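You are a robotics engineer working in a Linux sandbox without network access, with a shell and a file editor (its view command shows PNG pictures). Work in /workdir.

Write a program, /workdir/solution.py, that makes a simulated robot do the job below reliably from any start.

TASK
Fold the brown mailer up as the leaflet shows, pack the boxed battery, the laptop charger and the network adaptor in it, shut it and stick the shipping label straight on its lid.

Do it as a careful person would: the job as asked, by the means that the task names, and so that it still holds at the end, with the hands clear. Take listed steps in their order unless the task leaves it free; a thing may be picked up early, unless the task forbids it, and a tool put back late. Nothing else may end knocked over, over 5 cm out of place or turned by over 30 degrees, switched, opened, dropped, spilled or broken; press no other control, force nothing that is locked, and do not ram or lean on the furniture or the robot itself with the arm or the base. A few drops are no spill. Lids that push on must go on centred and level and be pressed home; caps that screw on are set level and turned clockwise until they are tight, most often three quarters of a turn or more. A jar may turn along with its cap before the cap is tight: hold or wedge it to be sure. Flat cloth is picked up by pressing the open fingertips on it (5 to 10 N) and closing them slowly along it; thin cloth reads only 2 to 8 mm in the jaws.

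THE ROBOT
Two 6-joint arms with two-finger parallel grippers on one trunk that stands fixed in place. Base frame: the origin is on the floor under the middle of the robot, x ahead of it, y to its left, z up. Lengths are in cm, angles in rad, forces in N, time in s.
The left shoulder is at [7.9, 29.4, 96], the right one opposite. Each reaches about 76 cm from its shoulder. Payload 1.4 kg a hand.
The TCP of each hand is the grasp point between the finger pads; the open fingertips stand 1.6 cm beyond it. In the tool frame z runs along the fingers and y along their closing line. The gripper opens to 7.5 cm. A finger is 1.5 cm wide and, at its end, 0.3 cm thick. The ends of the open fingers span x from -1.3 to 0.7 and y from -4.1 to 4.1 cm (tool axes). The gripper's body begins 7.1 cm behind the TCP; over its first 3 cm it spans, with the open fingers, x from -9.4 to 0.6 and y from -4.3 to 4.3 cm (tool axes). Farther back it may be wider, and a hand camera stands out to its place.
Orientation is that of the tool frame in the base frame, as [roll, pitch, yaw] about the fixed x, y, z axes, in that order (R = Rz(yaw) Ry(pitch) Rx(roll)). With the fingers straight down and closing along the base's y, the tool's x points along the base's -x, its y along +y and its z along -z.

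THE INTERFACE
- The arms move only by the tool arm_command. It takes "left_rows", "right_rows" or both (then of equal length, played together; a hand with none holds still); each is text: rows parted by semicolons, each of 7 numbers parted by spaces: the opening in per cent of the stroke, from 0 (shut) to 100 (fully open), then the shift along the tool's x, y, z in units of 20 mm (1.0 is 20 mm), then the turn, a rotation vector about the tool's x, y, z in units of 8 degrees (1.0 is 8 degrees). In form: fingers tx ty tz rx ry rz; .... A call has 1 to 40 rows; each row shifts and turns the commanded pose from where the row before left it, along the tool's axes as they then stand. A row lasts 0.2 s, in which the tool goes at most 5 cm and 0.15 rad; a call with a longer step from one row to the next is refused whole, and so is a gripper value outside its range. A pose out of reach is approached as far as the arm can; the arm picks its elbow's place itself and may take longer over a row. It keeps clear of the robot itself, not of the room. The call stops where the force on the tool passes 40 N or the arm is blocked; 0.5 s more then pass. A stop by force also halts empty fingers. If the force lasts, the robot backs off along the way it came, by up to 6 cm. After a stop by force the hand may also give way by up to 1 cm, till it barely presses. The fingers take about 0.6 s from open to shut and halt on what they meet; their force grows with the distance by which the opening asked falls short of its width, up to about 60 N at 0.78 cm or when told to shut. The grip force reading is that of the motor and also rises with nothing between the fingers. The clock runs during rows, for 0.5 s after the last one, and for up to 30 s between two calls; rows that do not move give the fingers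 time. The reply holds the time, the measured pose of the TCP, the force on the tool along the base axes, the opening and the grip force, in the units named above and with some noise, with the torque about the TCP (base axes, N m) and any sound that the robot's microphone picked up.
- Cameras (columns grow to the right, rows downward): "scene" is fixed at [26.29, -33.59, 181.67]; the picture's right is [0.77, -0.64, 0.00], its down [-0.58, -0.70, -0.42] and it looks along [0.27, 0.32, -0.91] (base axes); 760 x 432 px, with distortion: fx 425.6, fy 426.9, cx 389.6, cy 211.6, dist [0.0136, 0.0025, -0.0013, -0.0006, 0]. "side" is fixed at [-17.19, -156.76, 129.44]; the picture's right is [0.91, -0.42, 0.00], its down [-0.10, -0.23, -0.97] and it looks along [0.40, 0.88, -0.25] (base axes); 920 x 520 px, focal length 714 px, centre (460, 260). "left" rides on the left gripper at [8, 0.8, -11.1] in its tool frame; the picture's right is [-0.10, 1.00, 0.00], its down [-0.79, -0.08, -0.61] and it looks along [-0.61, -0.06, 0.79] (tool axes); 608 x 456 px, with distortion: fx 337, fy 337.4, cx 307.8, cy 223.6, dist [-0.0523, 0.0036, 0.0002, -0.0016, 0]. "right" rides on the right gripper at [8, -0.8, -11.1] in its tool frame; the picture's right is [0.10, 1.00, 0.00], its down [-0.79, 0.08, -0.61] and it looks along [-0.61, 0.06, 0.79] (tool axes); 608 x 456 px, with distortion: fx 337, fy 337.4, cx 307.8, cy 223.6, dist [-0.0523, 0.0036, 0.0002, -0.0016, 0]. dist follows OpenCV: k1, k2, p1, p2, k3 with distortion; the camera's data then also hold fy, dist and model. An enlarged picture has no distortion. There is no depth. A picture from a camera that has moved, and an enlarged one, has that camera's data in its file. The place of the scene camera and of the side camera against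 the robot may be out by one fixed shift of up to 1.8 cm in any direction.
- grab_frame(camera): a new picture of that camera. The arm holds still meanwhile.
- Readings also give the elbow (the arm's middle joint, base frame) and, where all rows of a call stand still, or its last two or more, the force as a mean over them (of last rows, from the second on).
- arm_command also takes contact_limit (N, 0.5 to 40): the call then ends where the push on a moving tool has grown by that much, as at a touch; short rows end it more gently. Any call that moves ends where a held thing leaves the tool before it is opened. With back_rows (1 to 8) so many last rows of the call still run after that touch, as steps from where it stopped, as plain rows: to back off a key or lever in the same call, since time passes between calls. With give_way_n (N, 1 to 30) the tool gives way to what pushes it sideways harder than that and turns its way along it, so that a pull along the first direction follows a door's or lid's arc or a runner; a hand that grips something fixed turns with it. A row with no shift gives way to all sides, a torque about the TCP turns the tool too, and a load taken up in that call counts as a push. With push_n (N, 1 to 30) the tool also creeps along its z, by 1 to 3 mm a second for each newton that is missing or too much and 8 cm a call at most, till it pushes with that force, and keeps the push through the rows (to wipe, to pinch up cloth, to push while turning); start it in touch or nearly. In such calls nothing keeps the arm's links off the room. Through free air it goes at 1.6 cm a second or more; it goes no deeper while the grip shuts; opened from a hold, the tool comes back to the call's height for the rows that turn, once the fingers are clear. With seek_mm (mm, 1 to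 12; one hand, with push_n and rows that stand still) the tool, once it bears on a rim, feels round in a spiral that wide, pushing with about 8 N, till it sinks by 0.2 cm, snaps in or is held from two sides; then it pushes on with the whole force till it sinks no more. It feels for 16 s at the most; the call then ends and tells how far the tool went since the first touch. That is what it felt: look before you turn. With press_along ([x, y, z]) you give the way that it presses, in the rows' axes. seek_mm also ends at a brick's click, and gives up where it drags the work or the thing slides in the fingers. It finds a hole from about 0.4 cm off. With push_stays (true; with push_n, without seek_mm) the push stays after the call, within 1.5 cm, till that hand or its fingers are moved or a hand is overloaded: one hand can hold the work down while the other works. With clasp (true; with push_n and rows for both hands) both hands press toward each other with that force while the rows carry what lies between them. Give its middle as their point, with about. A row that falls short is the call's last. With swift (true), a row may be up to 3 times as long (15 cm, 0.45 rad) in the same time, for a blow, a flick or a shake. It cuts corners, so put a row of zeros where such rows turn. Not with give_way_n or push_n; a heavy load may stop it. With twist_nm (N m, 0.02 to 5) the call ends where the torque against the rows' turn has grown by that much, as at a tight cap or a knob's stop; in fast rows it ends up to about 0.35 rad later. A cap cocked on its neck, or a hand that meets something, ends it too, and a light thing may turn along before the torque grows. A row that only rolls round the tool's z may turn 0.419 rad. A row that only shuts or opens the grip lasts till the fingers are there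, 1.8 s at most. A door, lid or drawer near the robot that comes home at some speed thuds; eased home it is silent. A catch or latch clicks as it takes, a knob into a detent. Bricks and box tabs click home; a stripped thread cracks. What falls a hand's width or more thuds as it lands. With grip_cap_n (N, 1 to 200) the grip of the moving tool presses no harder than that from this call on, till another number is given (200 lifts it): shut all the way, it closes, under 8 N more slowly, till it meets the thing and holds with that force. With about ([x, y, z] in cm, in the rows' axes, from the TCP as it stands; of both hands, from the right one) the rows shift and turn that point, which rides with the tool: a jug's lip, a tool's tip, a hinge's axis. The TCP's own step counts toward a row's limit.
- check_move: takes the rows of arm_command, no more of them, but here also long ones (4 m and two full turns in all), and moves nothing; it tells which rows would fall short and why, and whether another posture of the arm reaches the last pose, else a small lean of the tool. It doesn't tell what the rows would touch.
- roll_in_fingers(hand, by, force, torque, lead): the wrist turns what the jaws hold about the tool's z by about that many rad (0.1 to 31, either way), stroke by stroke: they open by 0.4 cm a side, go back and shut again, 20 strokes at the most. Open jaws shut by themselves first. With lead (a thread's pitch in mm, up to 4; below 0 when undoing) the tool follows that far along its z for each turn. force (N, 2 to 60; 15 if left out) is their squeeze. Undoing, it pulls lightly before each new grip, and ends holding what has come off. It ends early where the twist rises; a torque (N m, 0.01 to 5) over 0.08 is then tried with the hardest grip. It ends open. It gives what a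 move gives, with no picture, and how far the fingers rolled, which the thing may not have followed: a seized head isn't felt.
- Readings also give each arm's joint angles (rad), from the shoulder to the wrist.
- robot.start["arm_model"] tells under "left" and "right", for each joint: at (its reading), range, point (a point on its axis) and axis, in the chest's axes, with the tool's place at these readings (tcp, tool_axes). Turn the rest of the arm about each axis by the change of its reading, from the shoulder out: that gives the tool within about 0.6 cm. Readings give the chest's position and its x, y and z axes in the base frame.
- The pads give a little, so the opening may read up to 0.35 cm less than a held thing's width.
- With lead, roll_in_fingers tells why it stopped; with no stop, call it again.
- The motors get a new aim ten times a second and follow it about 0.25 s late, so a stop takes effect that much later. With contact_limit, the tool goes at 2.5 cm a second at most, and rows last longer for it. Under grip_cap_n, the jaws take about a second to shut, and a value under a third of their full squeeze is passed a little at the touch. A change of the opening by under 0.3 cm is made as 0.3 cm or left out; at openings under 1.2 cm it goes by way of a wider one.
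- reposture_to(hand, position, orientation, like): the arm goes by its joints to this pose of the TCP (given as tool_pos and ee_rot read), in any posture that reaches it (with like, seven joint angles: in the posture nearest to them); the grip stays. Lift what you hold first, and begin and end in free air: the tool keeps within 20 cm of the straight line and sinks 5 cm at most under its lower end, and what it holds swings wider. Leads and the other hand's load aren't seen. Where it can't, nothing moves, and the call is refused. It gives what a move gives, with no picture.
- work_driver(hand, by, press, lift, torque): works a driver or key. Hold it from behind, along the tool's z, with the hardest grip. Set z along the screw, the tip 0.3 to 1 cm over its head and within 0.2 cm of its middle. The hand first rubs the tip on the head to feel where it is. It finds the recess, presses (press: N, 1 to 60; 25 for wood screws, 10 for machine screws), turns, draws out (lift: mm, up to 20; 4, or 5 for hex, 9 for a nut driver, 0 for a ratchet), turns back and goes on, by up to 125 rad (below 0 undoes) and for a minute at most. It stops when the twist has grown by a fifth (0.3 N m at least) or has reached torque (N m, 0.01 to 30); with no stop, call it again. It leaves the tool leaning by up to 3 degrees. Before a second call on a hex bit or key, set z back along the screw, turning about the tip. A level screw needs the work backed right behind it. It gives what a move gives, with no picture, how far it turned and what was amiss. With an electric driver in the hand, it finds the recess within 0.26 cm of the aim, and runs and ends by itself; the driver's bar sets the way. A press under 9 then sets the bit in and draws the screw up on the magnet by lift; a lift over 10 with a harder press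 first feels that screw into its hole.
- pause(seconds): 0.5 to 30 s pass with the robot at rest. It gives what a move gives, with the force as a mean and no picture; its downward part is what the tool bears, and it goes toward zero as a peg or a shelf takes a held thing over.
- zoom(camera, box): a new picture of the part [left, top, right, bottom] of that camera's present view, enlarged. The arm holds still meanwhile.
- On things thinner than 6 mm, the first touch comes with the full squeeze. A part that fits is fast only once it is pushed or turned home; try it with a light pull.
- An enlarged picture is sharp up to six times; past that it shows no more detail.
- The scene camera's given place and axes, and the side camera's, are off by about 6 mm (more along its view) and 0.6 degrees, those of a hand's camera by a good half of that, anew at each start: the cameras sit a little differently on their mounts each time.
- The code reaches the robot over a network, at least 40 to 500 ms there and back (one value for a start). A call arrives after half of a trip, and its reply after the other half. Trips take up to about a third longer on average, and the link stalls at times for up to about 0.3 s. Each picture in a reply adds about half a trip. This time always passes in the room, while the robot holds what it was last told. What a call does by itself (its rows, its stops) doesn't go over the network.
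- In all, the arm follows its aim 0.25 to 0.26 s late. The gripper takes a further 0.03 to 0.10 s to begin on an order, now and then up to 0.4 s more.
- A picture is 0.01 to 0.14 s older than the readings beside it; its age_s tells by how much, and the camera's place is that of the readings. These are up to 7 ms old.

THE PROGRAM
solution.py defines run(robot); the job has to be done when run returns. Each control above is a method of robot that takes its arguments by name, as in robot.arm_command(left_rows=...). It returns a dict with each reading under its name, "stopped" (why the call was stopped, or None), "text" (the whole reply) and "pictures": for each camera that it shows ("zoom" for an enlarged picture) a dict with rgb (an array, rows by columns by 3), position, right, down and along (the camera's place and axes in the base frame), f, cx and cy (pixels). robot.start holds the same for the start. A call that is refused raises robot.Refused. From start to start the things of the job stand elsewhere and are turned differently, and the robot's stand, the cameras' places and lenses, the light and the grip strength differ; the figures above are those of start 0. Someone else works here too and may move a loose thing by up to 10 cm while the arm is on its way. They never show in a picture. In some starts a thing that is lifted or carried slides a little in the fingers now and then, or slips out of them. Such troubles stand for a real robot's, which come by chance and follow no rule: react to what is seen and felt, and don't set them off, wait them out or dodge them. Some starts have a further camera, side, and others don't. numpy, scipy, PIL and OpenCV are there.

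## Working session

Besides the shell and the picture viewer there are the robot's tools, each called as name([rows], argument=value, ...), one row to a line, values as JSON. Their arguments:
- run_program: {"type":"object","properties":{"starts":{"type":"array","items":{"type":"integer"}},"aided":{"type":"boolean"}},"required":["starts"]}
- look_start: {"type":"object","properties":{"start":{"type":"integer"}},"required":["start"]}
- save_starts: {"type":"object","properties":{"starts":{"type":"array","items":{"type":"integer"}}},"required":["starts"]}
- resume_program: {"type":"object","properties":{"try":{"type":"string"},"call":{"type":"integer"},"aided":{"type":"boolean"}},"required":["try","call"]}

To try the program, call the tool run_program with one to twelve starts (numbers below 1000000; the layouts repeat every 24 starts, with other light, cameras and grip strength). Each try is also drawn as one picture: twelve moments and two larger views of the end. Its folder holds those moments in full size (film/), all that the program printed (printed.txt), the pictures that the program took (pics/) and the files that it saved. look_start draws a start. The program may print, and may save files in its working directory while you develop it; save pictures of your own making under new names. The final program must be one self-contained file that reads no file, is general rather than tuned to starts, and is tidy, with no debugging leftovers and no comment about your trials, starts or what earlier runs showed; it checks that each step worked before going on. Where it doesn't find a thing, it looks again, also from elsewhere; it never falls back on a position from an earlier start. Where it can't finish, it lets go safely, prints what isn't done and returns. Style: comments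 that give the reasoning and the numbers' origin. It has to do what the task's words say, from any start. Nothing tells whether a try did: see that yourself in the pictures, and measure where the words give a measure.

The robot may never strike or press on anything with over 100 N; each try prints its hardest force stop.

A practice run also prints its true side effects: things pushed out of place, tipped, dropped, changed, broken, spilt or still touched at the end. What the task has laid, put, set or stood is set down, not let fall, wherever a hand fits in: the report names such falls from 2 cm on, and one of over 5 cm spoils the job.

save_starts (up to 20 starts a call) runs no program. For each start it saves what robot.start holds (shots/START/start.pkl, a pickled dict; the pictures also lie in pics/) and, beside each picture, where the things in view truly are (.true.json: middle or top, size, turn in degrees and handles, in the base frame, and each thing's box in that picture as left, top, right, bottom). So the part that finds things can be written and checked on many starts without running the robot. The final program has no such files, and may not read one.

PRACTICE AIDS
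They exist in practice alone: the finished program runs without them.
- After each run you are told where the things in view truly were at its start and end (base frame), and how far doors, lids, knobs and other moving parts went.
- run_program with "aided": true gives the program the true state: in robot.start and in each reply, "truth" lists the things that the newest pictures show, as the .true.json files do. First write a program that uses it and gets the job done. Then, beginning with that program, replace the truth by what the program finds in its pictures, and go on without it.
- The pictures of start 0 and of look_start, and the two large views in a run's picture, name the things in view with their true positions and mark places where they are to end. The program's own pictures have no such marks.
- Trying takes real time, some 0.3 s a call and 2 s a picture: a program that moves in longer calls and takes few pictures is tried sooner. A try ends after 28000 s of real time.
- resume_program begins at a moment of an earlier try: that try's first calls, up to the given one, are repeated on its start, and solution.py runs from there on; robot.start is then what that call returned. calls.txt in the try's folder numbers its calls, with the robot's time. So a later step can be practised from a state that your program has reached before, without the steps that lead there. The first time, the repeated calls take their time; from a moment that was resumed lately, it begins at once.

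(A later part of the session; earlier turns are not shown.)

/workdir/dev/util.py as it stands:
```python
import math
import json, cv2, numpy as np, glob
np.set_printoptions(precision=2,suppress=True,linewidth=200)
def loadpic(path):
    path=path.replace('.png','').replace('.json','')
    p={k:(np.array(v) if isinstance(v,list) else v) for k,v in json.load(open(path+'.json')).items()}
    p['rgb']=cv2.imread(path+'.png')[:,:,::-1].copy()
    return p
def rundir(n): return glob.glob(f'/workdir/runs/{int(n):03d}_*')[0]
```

```bash
cd /workdir; cat src/40_cell.py; cat src/56_place.py
```

```text
# ---------------------------------------------------------------------------
# The work cell: what is known to lie where, looking at it, and getting round it
# ---------------------------------------------------------------------------
def home_pose(side, y=36):
    """High up in front of the arm's own shoulder, where it hides little of the table."""
    return pose(frame([0.2, 0, -1], [-1, 0, 0]), (27, y if side == "left" else -y, 97))


class Cell:
    def __init__(self, robot):
        self.robot, self.arms = robot, Arms(robot)
        self.rng = np.random.default_rng(0)
        self.overhead = View(robot.start["pictures"]["scene"])
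        self.overhead_error = np.zeros(6)
        self.table = (20.0, 90.0, -60.0, 60.0)  # least and greatest x and y
        self.B, self.angles = None, dict.fromkeys(CREASES, 0.0)
        self.items, self.label, self.leaflet = {}, None, []
        self.packed = []
        self.pinching, self.pinched = None, None  # the hand that holds the mailer, and by which panel
        self.holding = None  # the hand that carries an item
        self.needs = []  # pairs of a side and a pose at the mailer that the present step calls for

    # ----- pictures -----
    def overhead_pose(self, given, error):
        return shifted(about(given[:3, 3], error[:3]), error[3:]) @ given

    def mask_robot(self, view, own=None):
        for side in SIDES:
            view.hide(self.arms.balls(side) + (0, 0, 0, 0.1 if side == own else 0.8))
        if own:
            view.clear[max(0, round(view.c[1] + 0.31 * view.f[1])):] = 0  # the gripper's rails
        return view

    def look_down(self, points=None):
        """A picture from the scene camera, enlarged to these points."""
        if points is None:
            view = View(self.robot.grab_frame(camera="scene")["pictures"]["scene"])
        else:
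            pixels = self.overhead.project(points, self.overhead_pose(self.overhead.T, self.overhead_error))
            low = np.clip(pixels.min(0) - 8, 0, self.overhead.size - 40)
            high = np.clip(pixels.max(0) + 8, low + 40, self.overhead.size)
            view = View(self.robot.zoom(camera="scene", box=[*low.tolist(), *high.tolist()])["pictures"]["zoom"])
        view.given, view.whole = view.T, points is None
        view.T = self.overhead_pose(view.given, self.overhead_error)
        return self.mask_robot(view)

    def look_from(self, side):
        """A picture from a hand's camera, once the arm has come to rest."""
        self.arms.wait(0.5)
        view = View(self.robot.grab_frame(camera=side)["pictures"][side])
        view.given, view.reading, view.whole = view.T, self.arms.reading(side), False
        view.T = self.arms.cal[side].camera_pose(view.reading, view.given)
        return self.mask_robot(view, side)

    def peer(self, side, eye, target):
        """A hand's picture of a point from about this place, or None if the arm can't get there."""
        gap, best = self.clearance(side, 0), (1.5, None)
        for roll in np.radians(np.arange(0, 360, 20)):
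            # What the fingers leave free of the picture lies 24 degrees off their direction.
            R = frame(target - eye, UP) @ rot(UP * roll) @ rot([0, rad(24), 0])
            T = pose(R, eye - R @ (8, 0, -11.1))
            q, room = self.arms.cal[side].solve(T)
            worth = min(15 * room, gap(q) - 2, 4) + 0.3 * abs(math.cos(roll))
            if room > 0.1 and worth > best[0]:
                best = (worth, T)
        if best[1] is not None:
            self.go(side, best[1], 0, margin=3, speed=25)
            return self.look_from(side)

    # ----- keeping clear -----
    def fixtures(self):
        return self.leaflet + ([] if self.label is None else feeder_parts(self.label))

    def obstacles(self, without=()):
        parts = self.fixtures() + [(FEEDER, pose())]  # a stand-in on the floor, so that there is always one
        if "label" in without:
            parts = [part for part in parts if part[0] is not LABEL]
        if self.B is not None and "mailer" not in without:
            parts += mailer_parts(self.B, self.angles)
        return planes_of(parts + [p for name, T in self.items.items() if name not in without for p in item_parts(name, T)])

    def clearance(self, side, opening, without=(), load=None, working=False):
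        """A function that tells how far the arm stays from everything, given its joint angles.
        At work the fingertips may touch the table, gaps near them count for more, and the other arm is left out."""
        planes, other = self.obstacles(without), self.arms.balls(OTHER[side])
        hand = np.vstack([hand_balls(side, opening)] + ([] if load is None else [load]))
        from_tips = np.linalg.norm(np.abs(hand[:, :3] - TIP) - (0, opening * STROKE / 2, 0), axis=1)
        from_tips = np.pad(from_tips, (0, len(WRIST) + len(WRIST_LINK) + len(FOREARM)), constant_values=99)
        weight = 1 / np.clip(from_tips / 8, 0.3, 1) if working else 1

        def gap(q):
            balls = arm_balls(side, q, hand)
            _, y, z, r = balls.T
            table = z - r - TABLE_Z + 9 * working * (from_tips < 2)
            # Walls and furniture may stand right beside the table.
            room = 6 + min((y - r).min() - self.table[2], self.table[3] - (y + r).max())
            return min((np.minimum(gaps(balls, planes), table) * weight).min(), gap_to_trunk(balls) + 1, room,
                       np.inf if working else gap_between(np.vstack([balls, upper_arm(side, q)]), other) - 2)
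        return gap

    def rater(self, side, opening, without=()):
        """A function that rates working poses by their least margin (cm; 1 rad to a joint's end counts as 15)."""
        gap = self.clearance(side, opening, without, working=True)

        def rate(poses):
            solved = [self.arms.cal[side].solve(T) for T in poses]
            room = 15 * min(room for _, room in solved)
            return room if room < 0 else min(room, *(gap(q) for q, _ in solved))
        return rate

    def go(self, side, T, opening=None, margin=2.5, speed=22, without=(), load=None):
        """Through free air to a pose, along straight lines in joint space, which never leave the arm's reach."""
        opening = self.arms.opening[side] if opening is None else opening
        gap, start = self.clearance(side, opening, without, load), self.arms.aim[side]
        ends = [solve_arm(side, E)[0] for E in (start, T)]
        if solve_arm(side, T)[1] < 0:
            raise Trouble("the %s hand can't reach its work" % side)
        tight = [gap(q) for q in ends]

        def free(q):
            # Close to either end the way may be as narrow as that end is.
            return gap(q) > min(margin, *(g - 0.3 + 0.15 * np.linalg.norm((q - e) * LEVERS) for g, e in zip(tight, ends)))

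        def line(a, b, step):
            return np.linspace(a, b, math.ceil(np.linalg.norm((b - a) * LEVERS) / step) + 1)[1:]

        nodes = list(ends)
        for E, d in itertools.product((start, T), (3, 7, 14)):
            for way in (UP, -E[:3, 2], UP - E[:3, 2], (-1, 0, 1), (0, 1 if side == "left" else -1, 0.5)):
                nodes.append(solve_arm(side, shifted(E, unit(way) * d))[0])
        nodes.append(solve_arm(side, home_pose(side))[0])
        route = None
        for extra in (0, 80):
            nodes += [nodes[self.rng.integers(len(nodes))] + self.rng.normal(0, 8, 6) / LEVERS for _ in range(extra)]
            nodes = ends + [q for q in nodes[2:] if solve_arm(side, chain(side, q)[-1])[1] > 0.1 and free(q)]
            route = route or cheapest_route(nodes, LEVERS, lambda a, b: all(map(free, line(a, b, 1.5))))
        if route is None:
            raise Trouble("the %s hand finds no free way" % side)
        waypoints = []
        for a, b in zip(route, route[1:]):
            # The arm cuts corners, so it rests for a row at each.
            waypoints += [chain(side, q)[-1] for q in (*line(a, b, speed * 0.19), b)]
        self.arms.move(side, waypoints + [T], speed, opening, carrying=load is not None)
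        if np.linalg.norm(self.arms.lag(side)) > 3:
            self.arms.relax(side)
            raise Halted("the %s hand did not get where it was sent" % side)

    def go_home(self, side):
        if np.linalg.norm(self.arms.aim[side] - home_pose(side)) > 0.1:
            self.go(side, home_pose(side), speed=25)

    def back_off(self):
        """After trouble: let go of everything, and draw both hands out along their fingers and away.
        The hand that holds the mailer goes last, since sprung card may cling to the other one."""
        order, self.pinching = sorted(SIDES, key=lambda side: side == self.pinching), None
        for side in order:
            for _ in range(3):
                try:
                    if self.holding == side:
                        self.holding, T = None, self.arms.aim[side]
                        if self.arms.width(side) > 1:
                            down = UP * (TABLE_Z + 0.7 - apply(T, TIP)[2])
                            self.arms.move(side, [shifted(T, down)], 3, contact_limit=12)
                    if self.arms.aim[side][2, 3] < TABLE_Z + 21:
                        self.arms.move(side, [self.arms.at(side)], 6)
                        if self.arms.width(side) > 0.15:
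                            self.arms.set_opening(side, min(self.arms.width(side) / STROKE + 15, 100))
                        T = self.arms.aim[side]
                        self.arms.move(side, [shifted(T, -T[:3, 2] * 3), shifted(T, UP * 2 - T[:3, 2] * 8)], 6)
                    self.go_home(side)
                    break
                except Trouble:
                    continue
        self.angles["bottom"] = max(self.angles["back"], 0) * self.lid_lies_flat()

    def lid_lies_flat(self):
        """Let go, the mailer rests on its lid, the heavier half, until the back wall stands at some 45 degrees."""
        return self.angles["back"] < 45


# ---------------------------------------------------------------------------
# Making room: before each step the mailer is brought to a place where the
# hands can do that step, and the items are moved out of their way
# ---------------------------------------------------------------------------
PIVOT = pose(p=(0, 3, 0))  # the blank needs the least room when it turns about this point
# The inside corners of the blank's right half: where a fingertip sits in each, and which way it opens.
CORNERS = ((14.9, -5.6, -45), (14.9, 5.6, 45), (11.7, 12.45, 5), (9.7, 21.55, 35))
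# The corners of the shut fingers, at their end and 3 cm up.
FINGER_END = np.array([(x, s * y, z) for back, y, z in ((-0.6, 0.3, 1.6), (-3.3, 0.72, -1.4)) for x in (back, 0.7) for s in (1, -1)])


def low_rim(angles):
    rim = rim_of(mailer_parts(pose(), angles))[::2]
    return rim[rim[:, 2] < 9]


def work_balls(cell, B, needs):
    """The arms at the poses that a step needs (pairs of a side and a pose), and their room to the joints' ends."""
    solved = [(side, *cell.arms.cal[side].solve(B @ mirror(side, T))) for side, T in needs]
    return (np.vstack([arm_balls(side, q, hand_balls(side, 20)) for side, q, _ in solved]),
            15 * min(room for _, _, room in solved))


def best_place(cell, needs, lenience=0.0):
    """The place with the best margins for a step, and what it is worth; the present one if that is nearly as good."""
    floor, planes, rim = Floor(cell, cell.fixtures()), planes_of(cell.fixtures()), low_rim(cell.angles)

    def worth(B):
        # The front crease has to lie on the table. A finger that starts just off the table would catch on its edge.
        margin = min(floor.gap(apply(B, rim)), floor.inside(apply(B, [(-10, -4.9, 0), (10, -4.9, 0)])) + 1.5)
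        if cell.angles["front"] < 10:
            margin = min(margin, abs(floor.inside(apply(B, (0, -12.9, 0)))) + 0.6)
        if margin > 0:
            balls, room = work_balls(cell, B, needs)
            margin = min(margin, room, gap_to_trunk(balls) + 1.5, gaps(balls, planes).min())
        return min(margin, 3) - 0.02 * np.linalg.norm((level(B) - (41, 0, -math.pi / 2)) * (1, 1, 20))

    here = worth(cell.B)
    if here > 2 - lenience:
        return cell.B, here
    places = [flat_pose(x, y, rad(yaw), TABLE_Z) for x in np.arange(36, 46, 1.5) for y in np.arange(-10, 18, 2.5)
              for yaw in range(-110, -64, 7)]
    best = max(places, key=worth)
    return (cell.B, here) if here > worth(best) - 0.7 - lenience else (best, worth(best))


def slide_path(cell, goal):
    """Closely spaced poses that take the mailer to the goal, past the feeder and the leaflet."""
    floor, rim, flat = Floor(cell, cell.fixtures()), low_rim(cell.angles), cell.lid_lies_flat()
    start, end = level(cell.B @ PIVOT), level(goal @ PIVOT)

    def pose_at(node):
        return flat_pose(*node, TABLE_Z) @ inv(PIVOT)

    def margin(node):
        B = pose_at(node)
        return min(floor.gap(apply(B, rim)), floor.inside(apply(B, (0, 6 * flat, 0))) - 2 - 3 * flat)

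    def line(a, b):
        return np.linspace(a, b, math.ceil(np.linalg.norm((b - a)[:2]) / 1.4 + abs(b - a)[2] / 0.09) + 1)[1:]

    turn = wrap(end[2] - start[2])
    for wanted, turn in itertools.product((2.5, 1.2, 0.4), (turn, turn - math.copysign(2 * math.pi, turn))):
        end[2] = start[2] + turn
        tight = [margin(start), margin(end)]

        def free(node):
            return margin(node) > min(wanted, *(g - 0.6 + 0.1 * np.linalg.norm((node - e) * (1, 1, 15))
                                                for g, e in zip(tight, (start, end))))

        spots = [np.array([x, y, start[2] + turn * t]) for x in range(36, 53, 4) for y in range(-12, 13, 4)
                 for t in np.linspace(0, 1, 2 + int(abs(turn) / 0.7))]
        route = cheapest_route([start, end] + list(filter(free, spots)), (1, 1, 15), lambda a, b: all(map(free, line(a, b))))
        if route:
            return [cell.B] + [pose_at(node) for a, b in zip(route, route[1:]) for node in line(a, b)]
    raise Trouble("there is no room to slide the mailer")


def ramp(T, toward):
    """How high above its lowest point the shut fingers first meet an edge. From 0.3 cm on they would ride over the card."""
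    points = FINGER_END @ T[:3, :3].T
    return points[np.argmax(points @ (toward - 1.3 * UP)), 2] - points[:, 2].min()


class Track:
    """The way of one hand's fingertips in a corner of the blank, as far along a path as that hand can go."""

    def __init__(self, cell, path, side, seat, out, turn):
        rate, floor = cell.rater(side, 0, ["mailer"]), Floor(cell, [])
        points = np.array([apply(B, seat) for B in path])
        self.seat, self.out, self.poses, self.ways, self.balls, self.worth = seat, out, [], [], [], []
        for k, (B, point) in enumerate(zip(path, points)):
            way = unit(points[min(k + 2, len(path) - 1)] - points[max(k - 2, 0)] + 1e-6)
            T = trailing(cell, side, point, turn)
            first = shifted(T, B[:3, :3] @ out * 1.6 * (k == 0))
            margin = min(rate([first]), floor.inside(apply(first, TIP)) + 0.3)
            # A rubber tip that is pushed over the table digs in once it is 17 degrees ahead of its wrist,
            # though a short stroke can't build up much force even then.
            if margin < 0.8 or (T[:3, 2] @ way > 0.25 and k > 4):
                break
            riding = max(ramp(T, -B[:3, :3] @ rot(UP * a) @ out) for a in (-0.85, 0.85))
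            self.worth.append(np.interp(riding, (0.15, 0.3), (1, 0.2)) + 0.02 * min(margin, 3))
            self.poses.append(T)
            self.ways.append(way)
            q = solve_arm(side, shifted(first, UP * 3 * (k == 0)))[0]
            self.balls.append(np.vstack([arm_balls(side, q, hand_balls(side, 0))[::2], upper_arm(side, q)]))


def best_tracks(cell, path):
    """Tracks for both hands, in corners that face each other, and how many steps of the path they make."""
    raised = max(cell.angles["front"], cell.angles["bottom"]) > 12
    tracks = {side: [Track(cell, path, side, np.array([s * x, y, 0.1]), rot(UP * rad(way)) @ X * (s, 1, 1), turn)
                     for (x, y, way), s, turn in itertools.product(CORNERS, (1, -1), range(-90, 91, 30)) if y > 10 or not raised]
              for side in SIDES}
    options = []
    for left, right in itertools.product(*tracks.values()):
        line, count = unit(right.seat - left.seat + 1e-6), min(len(left.poses), len(right.poses))
        if count > 1 and min(right.out @ line, -left.out @ line) > 0.78:
            worth = np.minimum.accumulate(np.minimum(left.worth[:count], right.worth[:count]))
            options.append((worth, left, right))
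    best = (0, 0, None)
    for worth, left, right in sorted(options, key=lambda option: -option[0].sum()):
        if worth.sum() > best[0]:
            count = next((k for k in range(len(worth)) if gap_between(left.balls[k], right.balls[k]) < 6.8), len(worth))
            if count > 1 and worth[:count].sum() > best[0]:
                best = (worth[:count].sum(), count, dict(left=left, right=right))
    if best[2] is None:
        raise Trouble("the hands can't reach the blank")
    note("slide", best[1], len(path), "%.1f" % best[0], [t.seat[:2] for t in best[2].values()])
    return best[2], best[1]


def slide_blank(cell, path):
    """Fingertips can't drag card over the table. So they stand on the table and clamp it between two of its corners."""
    arms, (tracks, count) = cell.arms, best_tracks(cell, path[:26])
    line = tracks["right"].seat - tracks["left"].seat

    def beside(side, k, height):
        return shifted(tracks[side].poses[k], path[k][:3, :3] @ tracks[side].out * 1.6 + UP * height)

    def clamping(side, k, ahead):
        # The push ahead makes up for the drag of the tips, which have to bear on the table.
        inward = path[k][:3, :3] @ unit(line) * (1 if side == "left" else -1)
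        return shifted(tracks[side].poses[k], sunk[side]), 3.5 * inward + ahead * tracks[side].ways[k] - 4 * UP

    for side in SIDES:
        cell.go(side, beside(side, 0, 4), 0)
    arms.move_both(lambda s: [beside(s, 0, 1)], 5)
    level_push = {s: arms.settle(s) * (1, 1, 0) for s in SIDES}
    arms.move_both(lambda s: [(beside(s, 0, 0), level_push[s] - UP * force) for force in (0, 6)], 5)
    [say(Hand(cell, s), "down") for s in SIDES]
    # The arms are stiff up and down, so a few millimetres of error in the table's height would undo that push.
    sunk = {s: -UP * arms.lag(s)[2] for s in SIDES}
    for steps in np.array_split(range(count), math.ceil(count / 7)):
        arms.move_both(lambda s: [clamping(s, k, 3.5 * (k > 0)) for k in (steps[0], *steps, steps[-1])], 8)
        cell.B = path[steps[-1]]
        tips = [apply(arms.at(s), TIP) for s in SIDES]
        slipped = np.linalg.norm(line) - np.linalg.norm(tips[1] - tips[0])
        note("  ", steps[-1], "slipped %.1f" % slipped, *[arms.lag(s) for s in SIDES])
        if abs(slipped) > 1.6:
            break
    # A finger that has slipped into a slit or under the card has to come out by as much before it rises.
    out = {s: cell.B[:3, :3] @ tracks[s].out * (1.2 + np.clip(slipped, 0, 2.5)) for s in SIDES}
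    arms.move_both(lambda s: [shifted(arms.at(s), step) for step in (0, out[s] + UP * 0.4, out[s] + UP * 0.4, out[s] + UP * 5)], 6)
    for side in SIDES:
        cell.go_home(side)


def slide_by_wall(cell, path, side):
    hand = Hand(cell, side)
    pinch(hand)
    held = on_front_wall(88)
    cell.arms.move(side, [B @ mirror(side, shifted(held, UP * 0.2)) for B in path + path[-1:] * 2], 8)
    cell.B = path[-1]
    hand.move([(held, -15 * UP)])


def slide_shut(cell, path):
    """The shut box is clamped by its ends, between the fingertips of both hands."""
    arms, T = cell.arms, tool((10.8, 0, 3), (-30, 20, -8))

    def clamping(side, B, ahead):
        held = B @ mirror(side, T)
        way = unit((path[-1] @ mirror(side, T) - held)[:3, 3] + 1e-6)
        return held, B[:3, 0] * (10 if side == "left" else -10) + ahead * way

    for side in SIDES:
        Hand(cell, side).go(shifted(T, X * 3), 0)
    arms.move_both(lambda s: [cell.B @ mirror(s, T), clamping(s, cell.B, 0)] + [clamping(s, B, 3) for B in path[1:-1]]
                   + [clamping(s, path[-1], 0)] * 2, 5)
    cell.B = path[-1]
    arms.move_both(lambda s: [arms.at(s), cell.B @ mirror(s, shifted(T, X * 4))], 6)
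    for side in SIDES:
        cell.go_home(side)


def make_room(cell, needs, holder=None):
    cell.needs, slides = needs, 0
    for _ in range(16):
        # A slide ends within about 1 cm and 4 degrees, so there is no use in asking for the very best place.
        goal, worth = best_place(cell, needs, 0.4 * min(slides, 3))
        if goal is not cell.B or worth < 1.5: note("place", pp(cell.B), "->", pp(goal), "%.1f" % worth)
        path = [goal] if goal is cell.B else slide_path(cell, goal)
        balls = work_balls(cell, goal, needs)[0]
        swept = [(slab, B @ T) for B in path for slab, T in mailer_parts(pose(), cell.angles) if T[2, 3] < 9]
        busy = Floor(cell, swept, balls[balls[:, 2] - balls[:, 3] < TABLE_Z + 3.5])
        in_the_way = [name for name, T in cell.items.items() if busy.gap(rim_of(item_parts(name, T))) < 1.2]
        try:
            if in_the_way:
                unpinch(cell)
                name = max(in_the_way, key=lambda name: ease_of_picking(cell, name, cell.items[name]) > 0)
                note("aside", name, pp(cell.items[name]))
                put_aside(cell, name, busy, goal)
                locate(cell, name)
                continue
            if goal is cell.B:
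                return
            slides += 1
            if cell.lid_lies_flat():
                if any(cell.arms.push[side].any() for side in SIDES):
                    cell.back_off()
                    inspect(cell, [])
                slide_blank(cell, path)
            elif cell.angles["lid"] > 85:
                slide_shut(cell, path)
            else:
                slide_by_wall(cell, path, cell.pinching or holder or "left")
        except Trouble as trouble:
            note("again", trouble)
            cell.back_off()
            for name in set(ITEM_SIZES) - set(cell.packed):
                locate(cell, name)
        inspect(cell, [])
    raise Trouble("could not make room for the hands")
```

```bash
cd /workdir; grep -n "== pack" -A60 runs/154_start59/log.txt | cut -c1-200 | head -90
```

```text
(no output)
```

```bash
cd /workdir; grep -n "^==\|no free way\|no place" runs/154_start59/log.txt | cut -c1-160 | head -40; ls runs/154_start59
```

```text
2:== ready n75 t143 p29 cpu7 39.7 -12.7 32 
31:== walls n171 t409 p40 cpu23 40.0 0.3 -96 
53:== ears n349 t848 p76 cpu40 40.8 4.9 -90 
92:== ends n537 t1234 p115 cpu55 43.4 9.3 -104 
98:   again pack the battery the left hand finds no free way
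101:   again pack the battery there is no place for the battery
104:   again pack the battery there is no place for the battery
107:   again pack the battery there is no place for the battery
110:   again pack the battery there is no place for the battery
113:   again pack the battery there is no place for the battery
116:   again pack the battery there is no place for the battery
119:   again pack the battery there is no place for the battery
calls.txt
film
film.png
ins_0088.pkl
ins_0102.pkl
ins_0137.pkl
ins_0153.pkl
ins_0168.pkl
ins_0189.pkl
ins_0202.pkl
ins_0235.pkl
ins_0248.pkl
ins_0266.pkl
ins_0279.pkl
ins_0286.pkl
ins_0299.pkl
ins_0317.pkl
ins_0330.pkl
ins_0348.pkl
ins_0352.pkl
ins_0370.pkl
ins_0379.pkl
ins_0439.pkl
ins_0446.pkl
ins_0464.pkl
ins_0497.pkl
ins_0500.pkl
ins_0509.pkl
ins_0536.pkl
ins_0552.pkl
ins_0561.pkl
ins_0592.pkl
ins_0593.pkl
ins_0608.pkl
ins_0609.pkl
ins_0625.pkl
ins_0626.pkl
ins_0642.pkl
ins_0643.pkl
ins_0659.pkl
ins_0660.pkl
ins_0676.pkl
ins_0677.pkl
ins_0693.pkl
ins_0694.pkl
ins_0710.pkl
ins_0711.pkl
log.txt
pick_0210.pkl
pick_0387.pkl
pick_0578.pkl
pics
printed.txt
solution.py
state_ears.pkl
state_ends.pkl
state_ready.pkl
state_walls.pkl
```

```bash
cd /workdir; sed -n 88,104p runs/154_start59/log.txt | cut -c1-220; echo; sed -n '/^== ends/,$p' runs/154_start63/log.txt | cut -c1-220 | head -30; cat dev/state.py
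```

```text
    shut r [10.   2.5  3.2] lag [-0.   0.  -0.7] F [-1.  1. -3.] w0.85
    523 heard: click
    locked 28 r [10.5  1.9  0.9] lag [-0.5  0.6  1.4] F [  2.   3. -21.] w0.93
  see 536 b91 ro88
== ends n537 t1234 p115 cpu55 43.4 9.3 -104 
    apex r [ 7.1 10.4 12.7] lag [-0.1  0.4  0.5] F [-1.  4. -3.] w0.00
  see 552 b93 l-24
  see 561 f87
   pick battery 1 est -0.3 -0.2 -0.3 true -0.4 0.1 0.3
    grip battery l [34.9 -3.   0.8] lag [-0.  -0.3 -0.1] F [-0.  1. -1.] w5.58
   again pack the battery the left hand finds no free way
  see 592 f86 b97/89 l-28/-19
  see 593 
   again pack the battery there is no place for the battery
  see 608 f86 b98/89 l-30/-19
  see 609 
   again pack the battery there is no place for the battery

== ends n583 t1423 p114 cpu62 37.8 -4.6 -96 
    apex r [ 7.1 10.2 12.6] lag [-0.1  0.5  0.5] F [-2.  5. -4.] w0.00
  see 598 b89 l-17
  see 611 f88
   pick battery 1 est -0.2 0.2 -0.3 true 0.6 0.2 0.1
    grip battery l [62.7 16.1  0.5] lag [-0.  -0.1  0.2] F [-0.  0. -1.] w5.58
   load battery 2 est 0.3 -0.3 0.4 true 0.4 -0.4 0.1
    down l [-0.7  0.   2.7] lag [ 0.4 -0.4 -1.2] F [-2.  1. -5.] w5.58
   again pack the battery the battery did not go in
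   STOP 638 stopped in row 17 (left hand): the force on the tool changed by as much as was asked; the commanded pose now l
  see 654 f88 b91 l-19
  see 655 
   again pack the battery the battery is out of reach
  see 667 f88 b93 l-22
  see 668 
   again pack the battery the battery is out of reach
  see 678 f88 b93 l-22
  see 679 
   again pack the battery the battery is out of reach
  see 689 f88 b94 l-24
  see 690 
   again pack the battery the battery is out of reach
  see 700 f88 b94/89 l-24
  see 701 
   again pack the battery the battery is out of reach
  see 711 f88 b94/89 l-25/-19
  see 712 
   again pack the battery the battery is out of reach
  see 722 f88 b95/89 l-26/-19
  see 723 
from layouts import *
pp=lambda T:"%.1f %.1f %.0f"%(T[0,3],T[1,3],math.degrees(yaw_of(T)))
def load(run,step):
    st=pickle.load(open(f'/workdir/runs/{run}/state_{step}.pkl','rb')); k=int(run.split('start')[1])%24
    c=cell_of(k); lf=st['cell'].pop('leaflet'); c.__dict__.update(st['cell']); c.leaflet=[(Slab(o,30),T) for o,T in lf]; return c
def load_cal(c,run,step):
    st=pickle.load(open(f'/workdir/runs/{run}/state_{step}.pkl','rb')); c.arms.cal={s:Calibration(s,x) for s,x in st['arms']['cal'].items()}
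    for s in SIDES: c.arms.aim[s]=home_pose(s)
    c.arms.at=lambda s:c.arms.aim[s]
```

```bash
cd /workdir; cat src/50_hand.py; cat src/48_track.py
```

```text
# ---------------------------------------------------------------------------
# Working at the mailer. It is symmetric, so every move is written for the
# right hand in the mailer's frame and is mirrored for the left one. The leans
# come from a search for the most room between hand, panels and joint limits.
# ---------------------------------------------------------------------------
MIRROR, FLIP = np.diag([-1.0, 1, 1, 1]), np.diag([1.0, -1, 1, 1])
X, Y = np.eye(3)[:2]
UPRIGHT = {"front": 89, "back": 89}


def axes(tx, ty, az):
    """A lean: the fingers point down, swung tx degrees toward +X and ty toward +Y;
    the camera stands toward the front (az = 0), the right (90) or the left (-90)."""
    return rot([rad(ty), -rad(tx), 0]) @ frame(-UP, [math.sin(rad(az)), -math.cos(rad(az)), 0])


def tool(point, lean, tip=TIP):
    """The tool's pose that brings a point of it, by default the fingertips, to a point."""
    R = axes(*lean) if np.ndim(lean) == 1 else lean
    return pose(R, point - R @ tip)


def one_finger(point, lean, opening, toward):
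    """The same for the pad of the finger that stands toward a direction."""
    return tool(point, lean, TIP + Y * opening * STROKE / 2 * np.sign(tool(point, lean)[:3, 1] @ toward))


def on_panel(name, point, angles):
    return apply(panel_frames(angles)[name], point)


def mirror(side, T):
    return T if side == "right" else MIRROR @ T @ FLIP


class Hand:
    def __init__(self, cell, side):
        self.cell, self.arms, self.side = cell, cell.arms, side

    @property
    def other(self):
        return Hand(self.cell, OTHER[self.side])

    @property
    def aim(self):
        return mirror(self.side, inv(self.cell.B) @ self.arms.aim[self.side])

    @property
    def at(self):
        return mirror(self.side, inv(self.cell.B) @ self.arms.at(self.side))

    def lag(self, tip=TIP):
        return apply(self.aim, tip) - apply(self.at, tip)

    def own(self, part):
        return self.side + " " + part

    def placed(self, waypoint):
        if not isinstance(waypoint, tuple):
            return self.cell.B @ mirror(self.side, waypoint)
        T, push, *opening = waypoint
        if push is not None:
            push = np.reshape(push, (-1, 3))
            push = push * (1 if self.side == "right" else np.array([[-1, 1, 1], [1, -1, -1]])[:len(push)])
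            push = (push @ self.cell.B[:3, :3].T).ravel()
        return (self.placed(T), push, *opening)

    def move(self, waypoints, speed=15, opening=None, **options):
        self.arms.move(self.side, [self.placed(w) for w in waypoints], speed, opening, **options)

    def check_reach(self, T):
        if solve_arm(self.side, self.placed(T))[1] < 0:
            self.cell.needs.append((self.side, T))  # the next try begins by making room for it
            raise Trouble("the %s hand can't reach its work" % self.side)

    def go(self, T, opening, **options):
        self.check_reach(T)
        self.cell.go(self.side, self.placed(T), opening, **options)

    def set_opening(self, opening, rows=3, **options):
        self.arms.set_opening(self.side, opening, rows, **options)

    def draw_off(self, step, speed=12):
        """Take the push off, then step away."""
        self.move([self.aim, shifted(self.aim, step)], speed)

    def leave(self, step):
        self.draw_off(step)
        self.cell.go_home(self.side)

    def press(self, T, force, opening=0, above=UP * 4):
        """Hold the card down on the table with the fingertips."""
        if self.arms.push[self.side].any():
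            if np.linalg.norm(self.aim - T) < 3:
                return
            self.draw_off(UP * 4)
        self.go(shifted(T, above), opening, margin=1.5)
        self.move([shifted(T, UP * 1.2), T, (T, -force * UP)], 6)


class Fold:
    """Turning a crease with fingertips that bear on one point of a panel beyond it. The moment (N cm) is what
    the crease resists with at a right angle. Card springs back to about 0.57 of the angle it was bent to."""

    def __init__(self, crease, panel, point, leans, moment, rest=(), tip=TIP):
        self.crease, self.panel, self.point, self.leans, self.tip = crease, panel, point, leans, tip
        self.rest = dict(rest)
        _, pivot, axis, _ = PANELS[crease]
        self.force = moment / abs(np.cross([*axis, 0], np.subtract(point, [*pivot, 0]))[2])

    def frame(self, angle):
        return panel_frames({**self.rest, self.crease: angle})[self.panel]

    def pose(self, angle):
        point = apply(self.frame(angle), self.point)
        point[2] = max(point[2], 0.25)
        return tool(point, between(angle, list(self.leans), list(self.leans.values())), self.tip)

    def at(self, angle, effort):
        return self.pose(angle), self.frame(angle)[:3, 2] * self.force * effort

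    def sweep(self, *marks):
        """Waypoints every 6 degrees through marks of (angle, share of the moment)."""
        return [self.at(*mark) for a, b in zip(marks, marks[1:])
                for mark in np.linspace(a, b, int(abs(b[0] - a[0]) / 6) + 2)]

    def lead(self, hand, first, last, efforts, most=14):
        """A sweep in stages, each of which adds to the push what the hand lagged behind in the one before."""
        extra = np.zeros(3)

        def pushed(angle):
            T, push = self.at(angle, np.interp(angle, *efforts))
            push = push + self.frame(angle)[:3, :3] @ extra
            return T, push * min(1, most / np.linalg.norm(push))

        stages = np.linspace(first, last, math.ceil(abs(last - first) / 15) + 1)
        for a, b in zip(stages, stages[1:]):
            for attempt in range(3):
                hand.move([pushed(c) for c in (np.linspace(a, b, 4)[1:] if attempt == 0 else [b])], 8)
                lag = hand.lag(self.tip) @ self.frame(b)[:3, :3]
                extra += 2 * (lag - np.clip(lag, -0.15, 0.15))
                if np.linalg.norm(lag) < 0.6:
                    break


def until(cell, what, done, attempt, look, tries=3):
    """Do a step, look at what came of it, and do it again if need be."""
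    for count in range(tries):
        try:
            if count and cell.needs:
                make_room(cell, cell.needs)
            attempt(count)
        except Trouble as trouble:
            note("again", what, trouble)
            cell.back_off()
            inspect(cell, ["front", "back", "lid"])
        look()
        if done():
            return
    raise Trouble("could not " + what)


def fold_until(cell, what, least, others, attempt):
    """The same for a step that has to leave some creases at no less than some angles, and may move others."""
    until(cell, what, lambda: all(cell.angles[name] >= angle for name, angle in least.items()), attempt,
          lambda: inspect(cell, [*least, *others]), 4)


# ---------------------------------------------------------------------------
# Seeing where the mailer lies and how far its creases are folded
# ---------------------------------------------------------------------------
TRAVEL = {"bottom": (0, 45), "front": (0, 100), "back": (0, 100), "lid": (-40, 92), "flap": (-10, 110), "ear": (-25, 115),
          "outer": (0, 90), "inner": (0, 92), "wing": (-10, 110)}
# Where a hand's camera looks from, in the mailer's frame: along its length, and into it from the front.
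EYES = ((40, -6, 26), (18, -19, 36))


def covered(views, parts):
    """The cardboard that the parts cover in some pictures, less all else that they cover (cm2)."""
    return sum(np.vdot(view.shadow(parts), view.maps["brown"] * view.clear) / view.scale(parts[0][1][:3, 3]) ** 2
               for view in views)


def likeness(views, B, angles):
    parts = mailer_parts(B, angles)
    return covered(views, parts) + sum(view.edge_support(parts) for view in views)


def fit_mailer(views, B, angles, free, reaches):
    """Refine a state that is nearly right. Any crease may have given a little, the free ones a lot."""
    def state(x):
        return flat_pose(*x[:3], TABLE_Z), dict(zip(CREASES, x[3:]))

    x = np.concatenate([level(B), [angles[name] for name in CREASES]])
    sigma = [1, 1, 0.08] + [6 if name in free else 0.01 if name == "bottom" else 1 for name in CREASES]
    return state(fit_outline(views, lambda x: mailer_parts(*state(x)), "brown", x, sigma, reaches)[0])


def seek_mailer(view, B, angles):
    """The mailer's rough pose from the scene camera, even if it has been pushed or turned a good way.
    From so far off a shift on the table is a plain shift in the picture."""
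    shrink, middle, best = view.scale(B[:3, 3]) / 1.5, apply(B, (0, 3, 0)), (-np.inf, B)

    def small(image):
        return cv2.resize(image, None, fx=1 / shrink, fy=1 / shrink, interpolation=cv2.INTER_AREA)

    brown = np.pad(small(view.maps["brown"] * view.clear), 24)
    # A slide may leave the blank turned any way; the folded box would look much the same the other way round.
    for turn in np.radians(np.arange(-180, 180, 4) if angles["back"] < 45 else np.arange(-48, 49, 4)):
        turned = about(middle, UP * turn) @ B
        _, top, _, corner = cv2.minMaxLoc(cv2.matchTemplate(brown, small(view.shadow(mailer_parts(turned, angles))), cv2.TM_CCORR))
        ray = view.rays(view.project(middle)[None] + (np.array(corner) - 24) * shrink)[0]
        step = view.T[:3, 3] + ray * (middle[2] - view.T[2, 3]) / ray[2] - middle
        best = max(best, (top, shifted(turned, step)), key=lambda option: option[0])
    return best[1]


def place_mailer(views, B, angles, held):
    """The mailer's pose; the first picture is the scene camera's. Only a loose mailer can have gone far."""
    near = fit_mailer(views, B, angles, (), (2.5, 1.2, 0.6))[0]
    if held:
        return near
    far = fit_mailer(views, seek_mailer(views[0], B, angles), angles, (), (2.5, 1.2, 0.6))[0]
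    # A panel that isn't folded as expected would also fit a little better elsewhere.
    return far if likeness(views, far, angles) > likeness(views, near, angles) + 25 * len(views) else near


def scan_creases(views, B, expected, creases):
    """Try the creases over their whole travel. One that doesn't show stays as it was expected."""
    def settings(name, step):
        # The top of an end wall is so narrow that its two creases count as one.
        low, high = TRAVEL[name.split()[-1]]
        return [dict.fromkeys([name, name.replace("inner", "top")], a) for a in np.arange(low, high + 1.0, step)]

    def worth(angles):
        return likeness(views, B, angles) - 0.25 * sum(min(abs(angles[name] - expected[name]), 30) for name in creases)

    def one_by_one(angles):
        for name in creases:
            angles = max([angles] + [{**angles, **setting} for setting in settings(name, 5)], key=worth)
        return angles

    options = [one_by_one(expected)]
    for a, b in (("bottom", "back"), ("bottom", "front"), ("back", "lid"), ("lid", "flap"),
                 ("left outer", "left inner"), ("right outer", "right inner")):
        if a in creases and b in creases:
            grid = [{**options[0], **first, **second} for first in settings(a, 10) for second in settings(b, 10)]
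            grid.sort(key=lambda angles: -covered(views, mailer_parts(B, angles)))
            options.append(one_by_one(max(grid[:15], key=worth)))
    return max(options, key=worth)


def track(views, B, angles, creases, held):
    B = place_mailer(views, B, angles, held)
    B = fit_mailer(views, B, angles, creases, (1.2, 0.6))[0]
    angles = scan_creases(views, B, angles, [name for name in CREASES if name in creases and "top" not in name])
    return fit_mailer(views, B, angles, creases, (1.0, 0.5, 0.4))


def watch(cell, side, eye):
    return cell.peer(side, *apply(cell.B, np.multiply([eye, (3, 2, 7)], (1 if side == "right" else -1, 1, 1))))


def views_of_load(cell, side, eye):
    """Pictures of what one hand holds over the mailer, from above and from the other hand.
    Each is put right by the mailer in it, so no error of a camera or an arm is left between the two."""
    views = [cell.look_down(square_round(cell.B @ pose(p=UP * 8), 17)), watch(cell, OTHER[side], eye)]
    cell.go_home(OTHER[side])
    views = [view for view in views if view is not None]
    for view in views:
        view.T = cell.B @ inv(fit_mailer([view], cell.B, cell.angles, (), (1.2, 0.6, 0.4))[0]) @ view.T
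    return views


def inspect(cell, creases, again=True):
    """Bring the mailer's place up to date, and the angles of some creases."""
    free = [side for side in SIDES if not cell.arms.push[side].any() and side not in (cell.pinching, cell.holding)]
    held, expected = len(free) < 2, cell.B
    creases = [*creases, "bottom"] if "back" in creases and not held and cell.lid_lies_flat() else creases
    try:
        for side in free:
            cell.go_home(side)
        views = [cell.look_down(square_round(cell.B @ pose(p=(0, 5, 4)), 29))]
        # The hands go round the mailer where it truly is.
        cell.B = place_mailer(views, expected, cell.angles, held)
        for side in free if creases else ():
            views += [watch(cell, side, eye) for eye in EYES[:3 - len(free)]]
            cell.go_home(side)
        views = [view for view in views if view is not None]
        B, angles = track(views, expected, cell.angles, creases, held)
        audit(cell, views, B, angles, creases, held, expected)
        if sum(view.agreement(mailer_parts(B, angles), "brown", 0.5)[0] for view in views) < 25:
            raise Trouble("the mailer does not look as it should")
        cell.B, cell.angles = B, angles
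    except Trouble as trouble:
        if not again:
            raise
        # With both hands off it, the mailer is seen better and from more sides.
        note("again look", trouble)
        cell.back_off()
        inspect(cell, creases or ["back", "lid"], False)
```

```bash
cd /workdir; cat exp/trk.py | head -70; cat dev/py; cat dev/layouts.py | head -50
```

```text
def dump(v):
    p=dict(v.pic); p['rgb']=cv2.imencode('.jpg',p['rgb'],[cv2.IMWRITE_JPEG_QUALITY,97,cv2.IMWRITE_JPEG_SAMPLING_FACTOR,cv2.IMWRITE_JPEG_SAMPLING_FACTOR_444])[1]
    return dict(cam='scene' if not hasattr(v,'reading') else 'hand',pic=p,T=v.T,clear=np.packbits(v.clear>0))
_vi=View.__init__
def _init(s,p): _vi(s,p); s.pic=p
View.__init__=_init
def save(c,tag,**k): pickle.dump(k,open('%s_%04d.pkl'%(tag,c.robot.n),'wb'))
def audit(c,views,B,A,creases,held,B0):
    Bt,At=(true_box(),true_angles()) if TR else (B,A); age={n:c.robot.n-TRN.get(LONG[n],0) for n in CREASES}
    save(c,'ins',views=[dump(v) for v in views],B0=B0,A0=dict(c.angles),creases=list(creases),B=Bt,A=At,age=age,pinching=c.pinching,held=held,packed=list(c.packed))
    At['bottom']=TR['brown mailer']['tilt'] if TR else A['bottom']; ok=lambda n:n in At and (age[n]<14 or n in('front','back','bottom'))
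    e=inv(Bt)@B; m=inv(B0)@B
    log('  see',c.robot.n,*(['moved',perr(B,B0)] if np.linalg.norm(m[:2,3])>1.2 or abs(yaw_of(m))>.06 else []),*(['ERR',perr(B,Bt)] if np.linalg.norm(e[:2,3])>.65 or abs(yaw_of(e))>.03 else []),*(['tilt',TR['brown mailer']['tilt']] if TR and TR['brown mailer']['tilt']>1 else []),
        ' '.join('%s%.0f'%(short(n),A[n])+('/%.0f'%At[n] if ok(n) and abs(At[n]-A[n])>5 else '') for n in CREASES if n in creases or ok(n) and abs(At[n]-A[n])>16))
def item_true(name):
    t=TR[NAMES[name]]; return DEV['G']@flat_pose(*t['centre'][:2],rad(t['yaw']),t['centre'][2]-ITEM_SIZES[name][2]/2)
def item_in_box(name):
    t=TR[NAMES[name]]; return '%s %s y%.0f t%.0f'%(name[0],apply(inv(true_box())@DEV['G'],t['centre']),(t['yaw']-TR['brown mailer']['yaw']+90)%180-90,t['tilt'])
def audit_item(c,tag,views,name,N,E):
    T=item_true(name) if TR else E
    if TR and tag=='load': T=c.B@inv(true_box())@T
    save(c,tag,views=[dump(v) for v in views],name=name,N=N,T=T,B=c.B,A=dict(c.angles))
    log('  ',tag,name,len(views),'est',perr(E,N),'true',perr(T,N,180))
def audit_label(c,views,L,G,x,ag):
    t=TR.get('shipping label'); save(c,'label',views=[dump(v) for v in views],L=L,G=G,t=t,gauge=DEV['G'],B=c.B,A=dict(c.angles),Bt=true_box() if TR else c.B)
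    log('  held',x*(1,1,1,57.3,57.3,57.3),[int(a[0]) for a in ag],*([apply(inv(L)@c.B@inv(true_box())@DEV['G'],t['centre']),'yaw %.1f'%(t['yaw']-TR['brown mailer']['yaw']-math.degrees(yaw_of(inv(c.B)@L))),t['tilt']] if t else []))
#!/bin/bash
OMP_NUM_THREADS=1 OPENBLAS_NUM_THREADS=1 PYTHONPATH=/workdir/dev:$PYTHONPATH exec python3 "$@"
from util import *; from lib import *; import pickle
def truths(k):
    T={}
    for c in ('scene','side','left','right'):
        for t in json.load(open(f'/workdir/shots/{k}/pics/000_{c}.true.json'))['things']: T.setdefault(t['name'],t)
    return T
class F: pass
def cell_of(k):
    """a Cell with true poses, arms at home"""
    r=F(); r.start=pickle.load(open(f'/workdir/shots/{k}/start.pkl','rb')); r.grab_frame=lambda camera:r.start
    c=Cell(r); v=c.look_down(); find_table(c,v); T=truths(k); P=lambda n,z=74.: flat_pose(*T[n]['centre'][:2],rad(T[n]['yaw']),z)
    c.B=P('brown mailer'); c.label=P('shipping label',LABEL_Z)
    c.items={a:P(b) for a,b in (('battery','boxed battery'),('charger','laptop charger'),('adaptor','network adaptor')) if b in T}
    c.v=v; return c
S=3.0
px=lambda P: np.round(np.stack([(66-P[...,1])*S,(100-P[...,0])*S],-1)).astype(np.int32)
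def canvas(c,k):
    im=np.full((int(92*S),int(132*S),3),255,np.uint8); x0,x1,y0,y1=c.table
    cv2.fillConvexPoly(im,px(np.array([(x0,y0),(x1,y0),(x1,y1),(x0,y1)])),(235,215,195))
    for x in range(20,100,10): cv2.line(im,tuple(px(np.array([x,66]))),tuple(px(np.array([x,-66]))),(200,200,200),1)
    for y in range(-60,61,20): cv2.line(im,tuple(px(np.array([0,y]))),tuple(px(np.array([100,y]))),(200,200,200),1)
    for s in SIDES: cv2.circle(im,tuple(px(SHOULDER[s])),int(49*S),(0,160,0),1)
    cv2.putText(im,str(k),(5,20),0,.7,(0,0,0),2); return im
def draw(im,parts,col,fill=True):
    for s,T in parts:
        o=px(apply(T,np.c_[s.outline,np.zeros(len(s.outline))]))
        cv2.fillConvexPoly(im,o,col) if fill else cv2.polylines(im,[o],True,col,1)
def scene(c,k):
    im=canvas(c,k); draw(im,mailer_parts(c.B,{}),(90,150,200)); draw(im,c.leaflet,(160,160,160)); draw(im,feeder_parts(c.label)[:1],(40,40,40)); draw(im,feeder_parts(c.label)[1:],(255,255,255))
    for n,T in c.items.items(): draw(im,item_parts(n,T),{'battery':(255,80,0),'charger':(0,0,0),'adaptor':(0,0,255)}[n])
    return im
def sheet(ims,name,cols=4):
    while len(ims)%cols: ims.append(ims[0]*0)
    cv2.imwrite(f'/workdir/pics/{name}.png',np.vstack([np.hstack(ims[i:i+cols]) for i in range(0,len(ims),cols)]))
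if __name__=='__main__':
    sheet([scene(cell_of(k),k) for k in range(24)],'lay')
```

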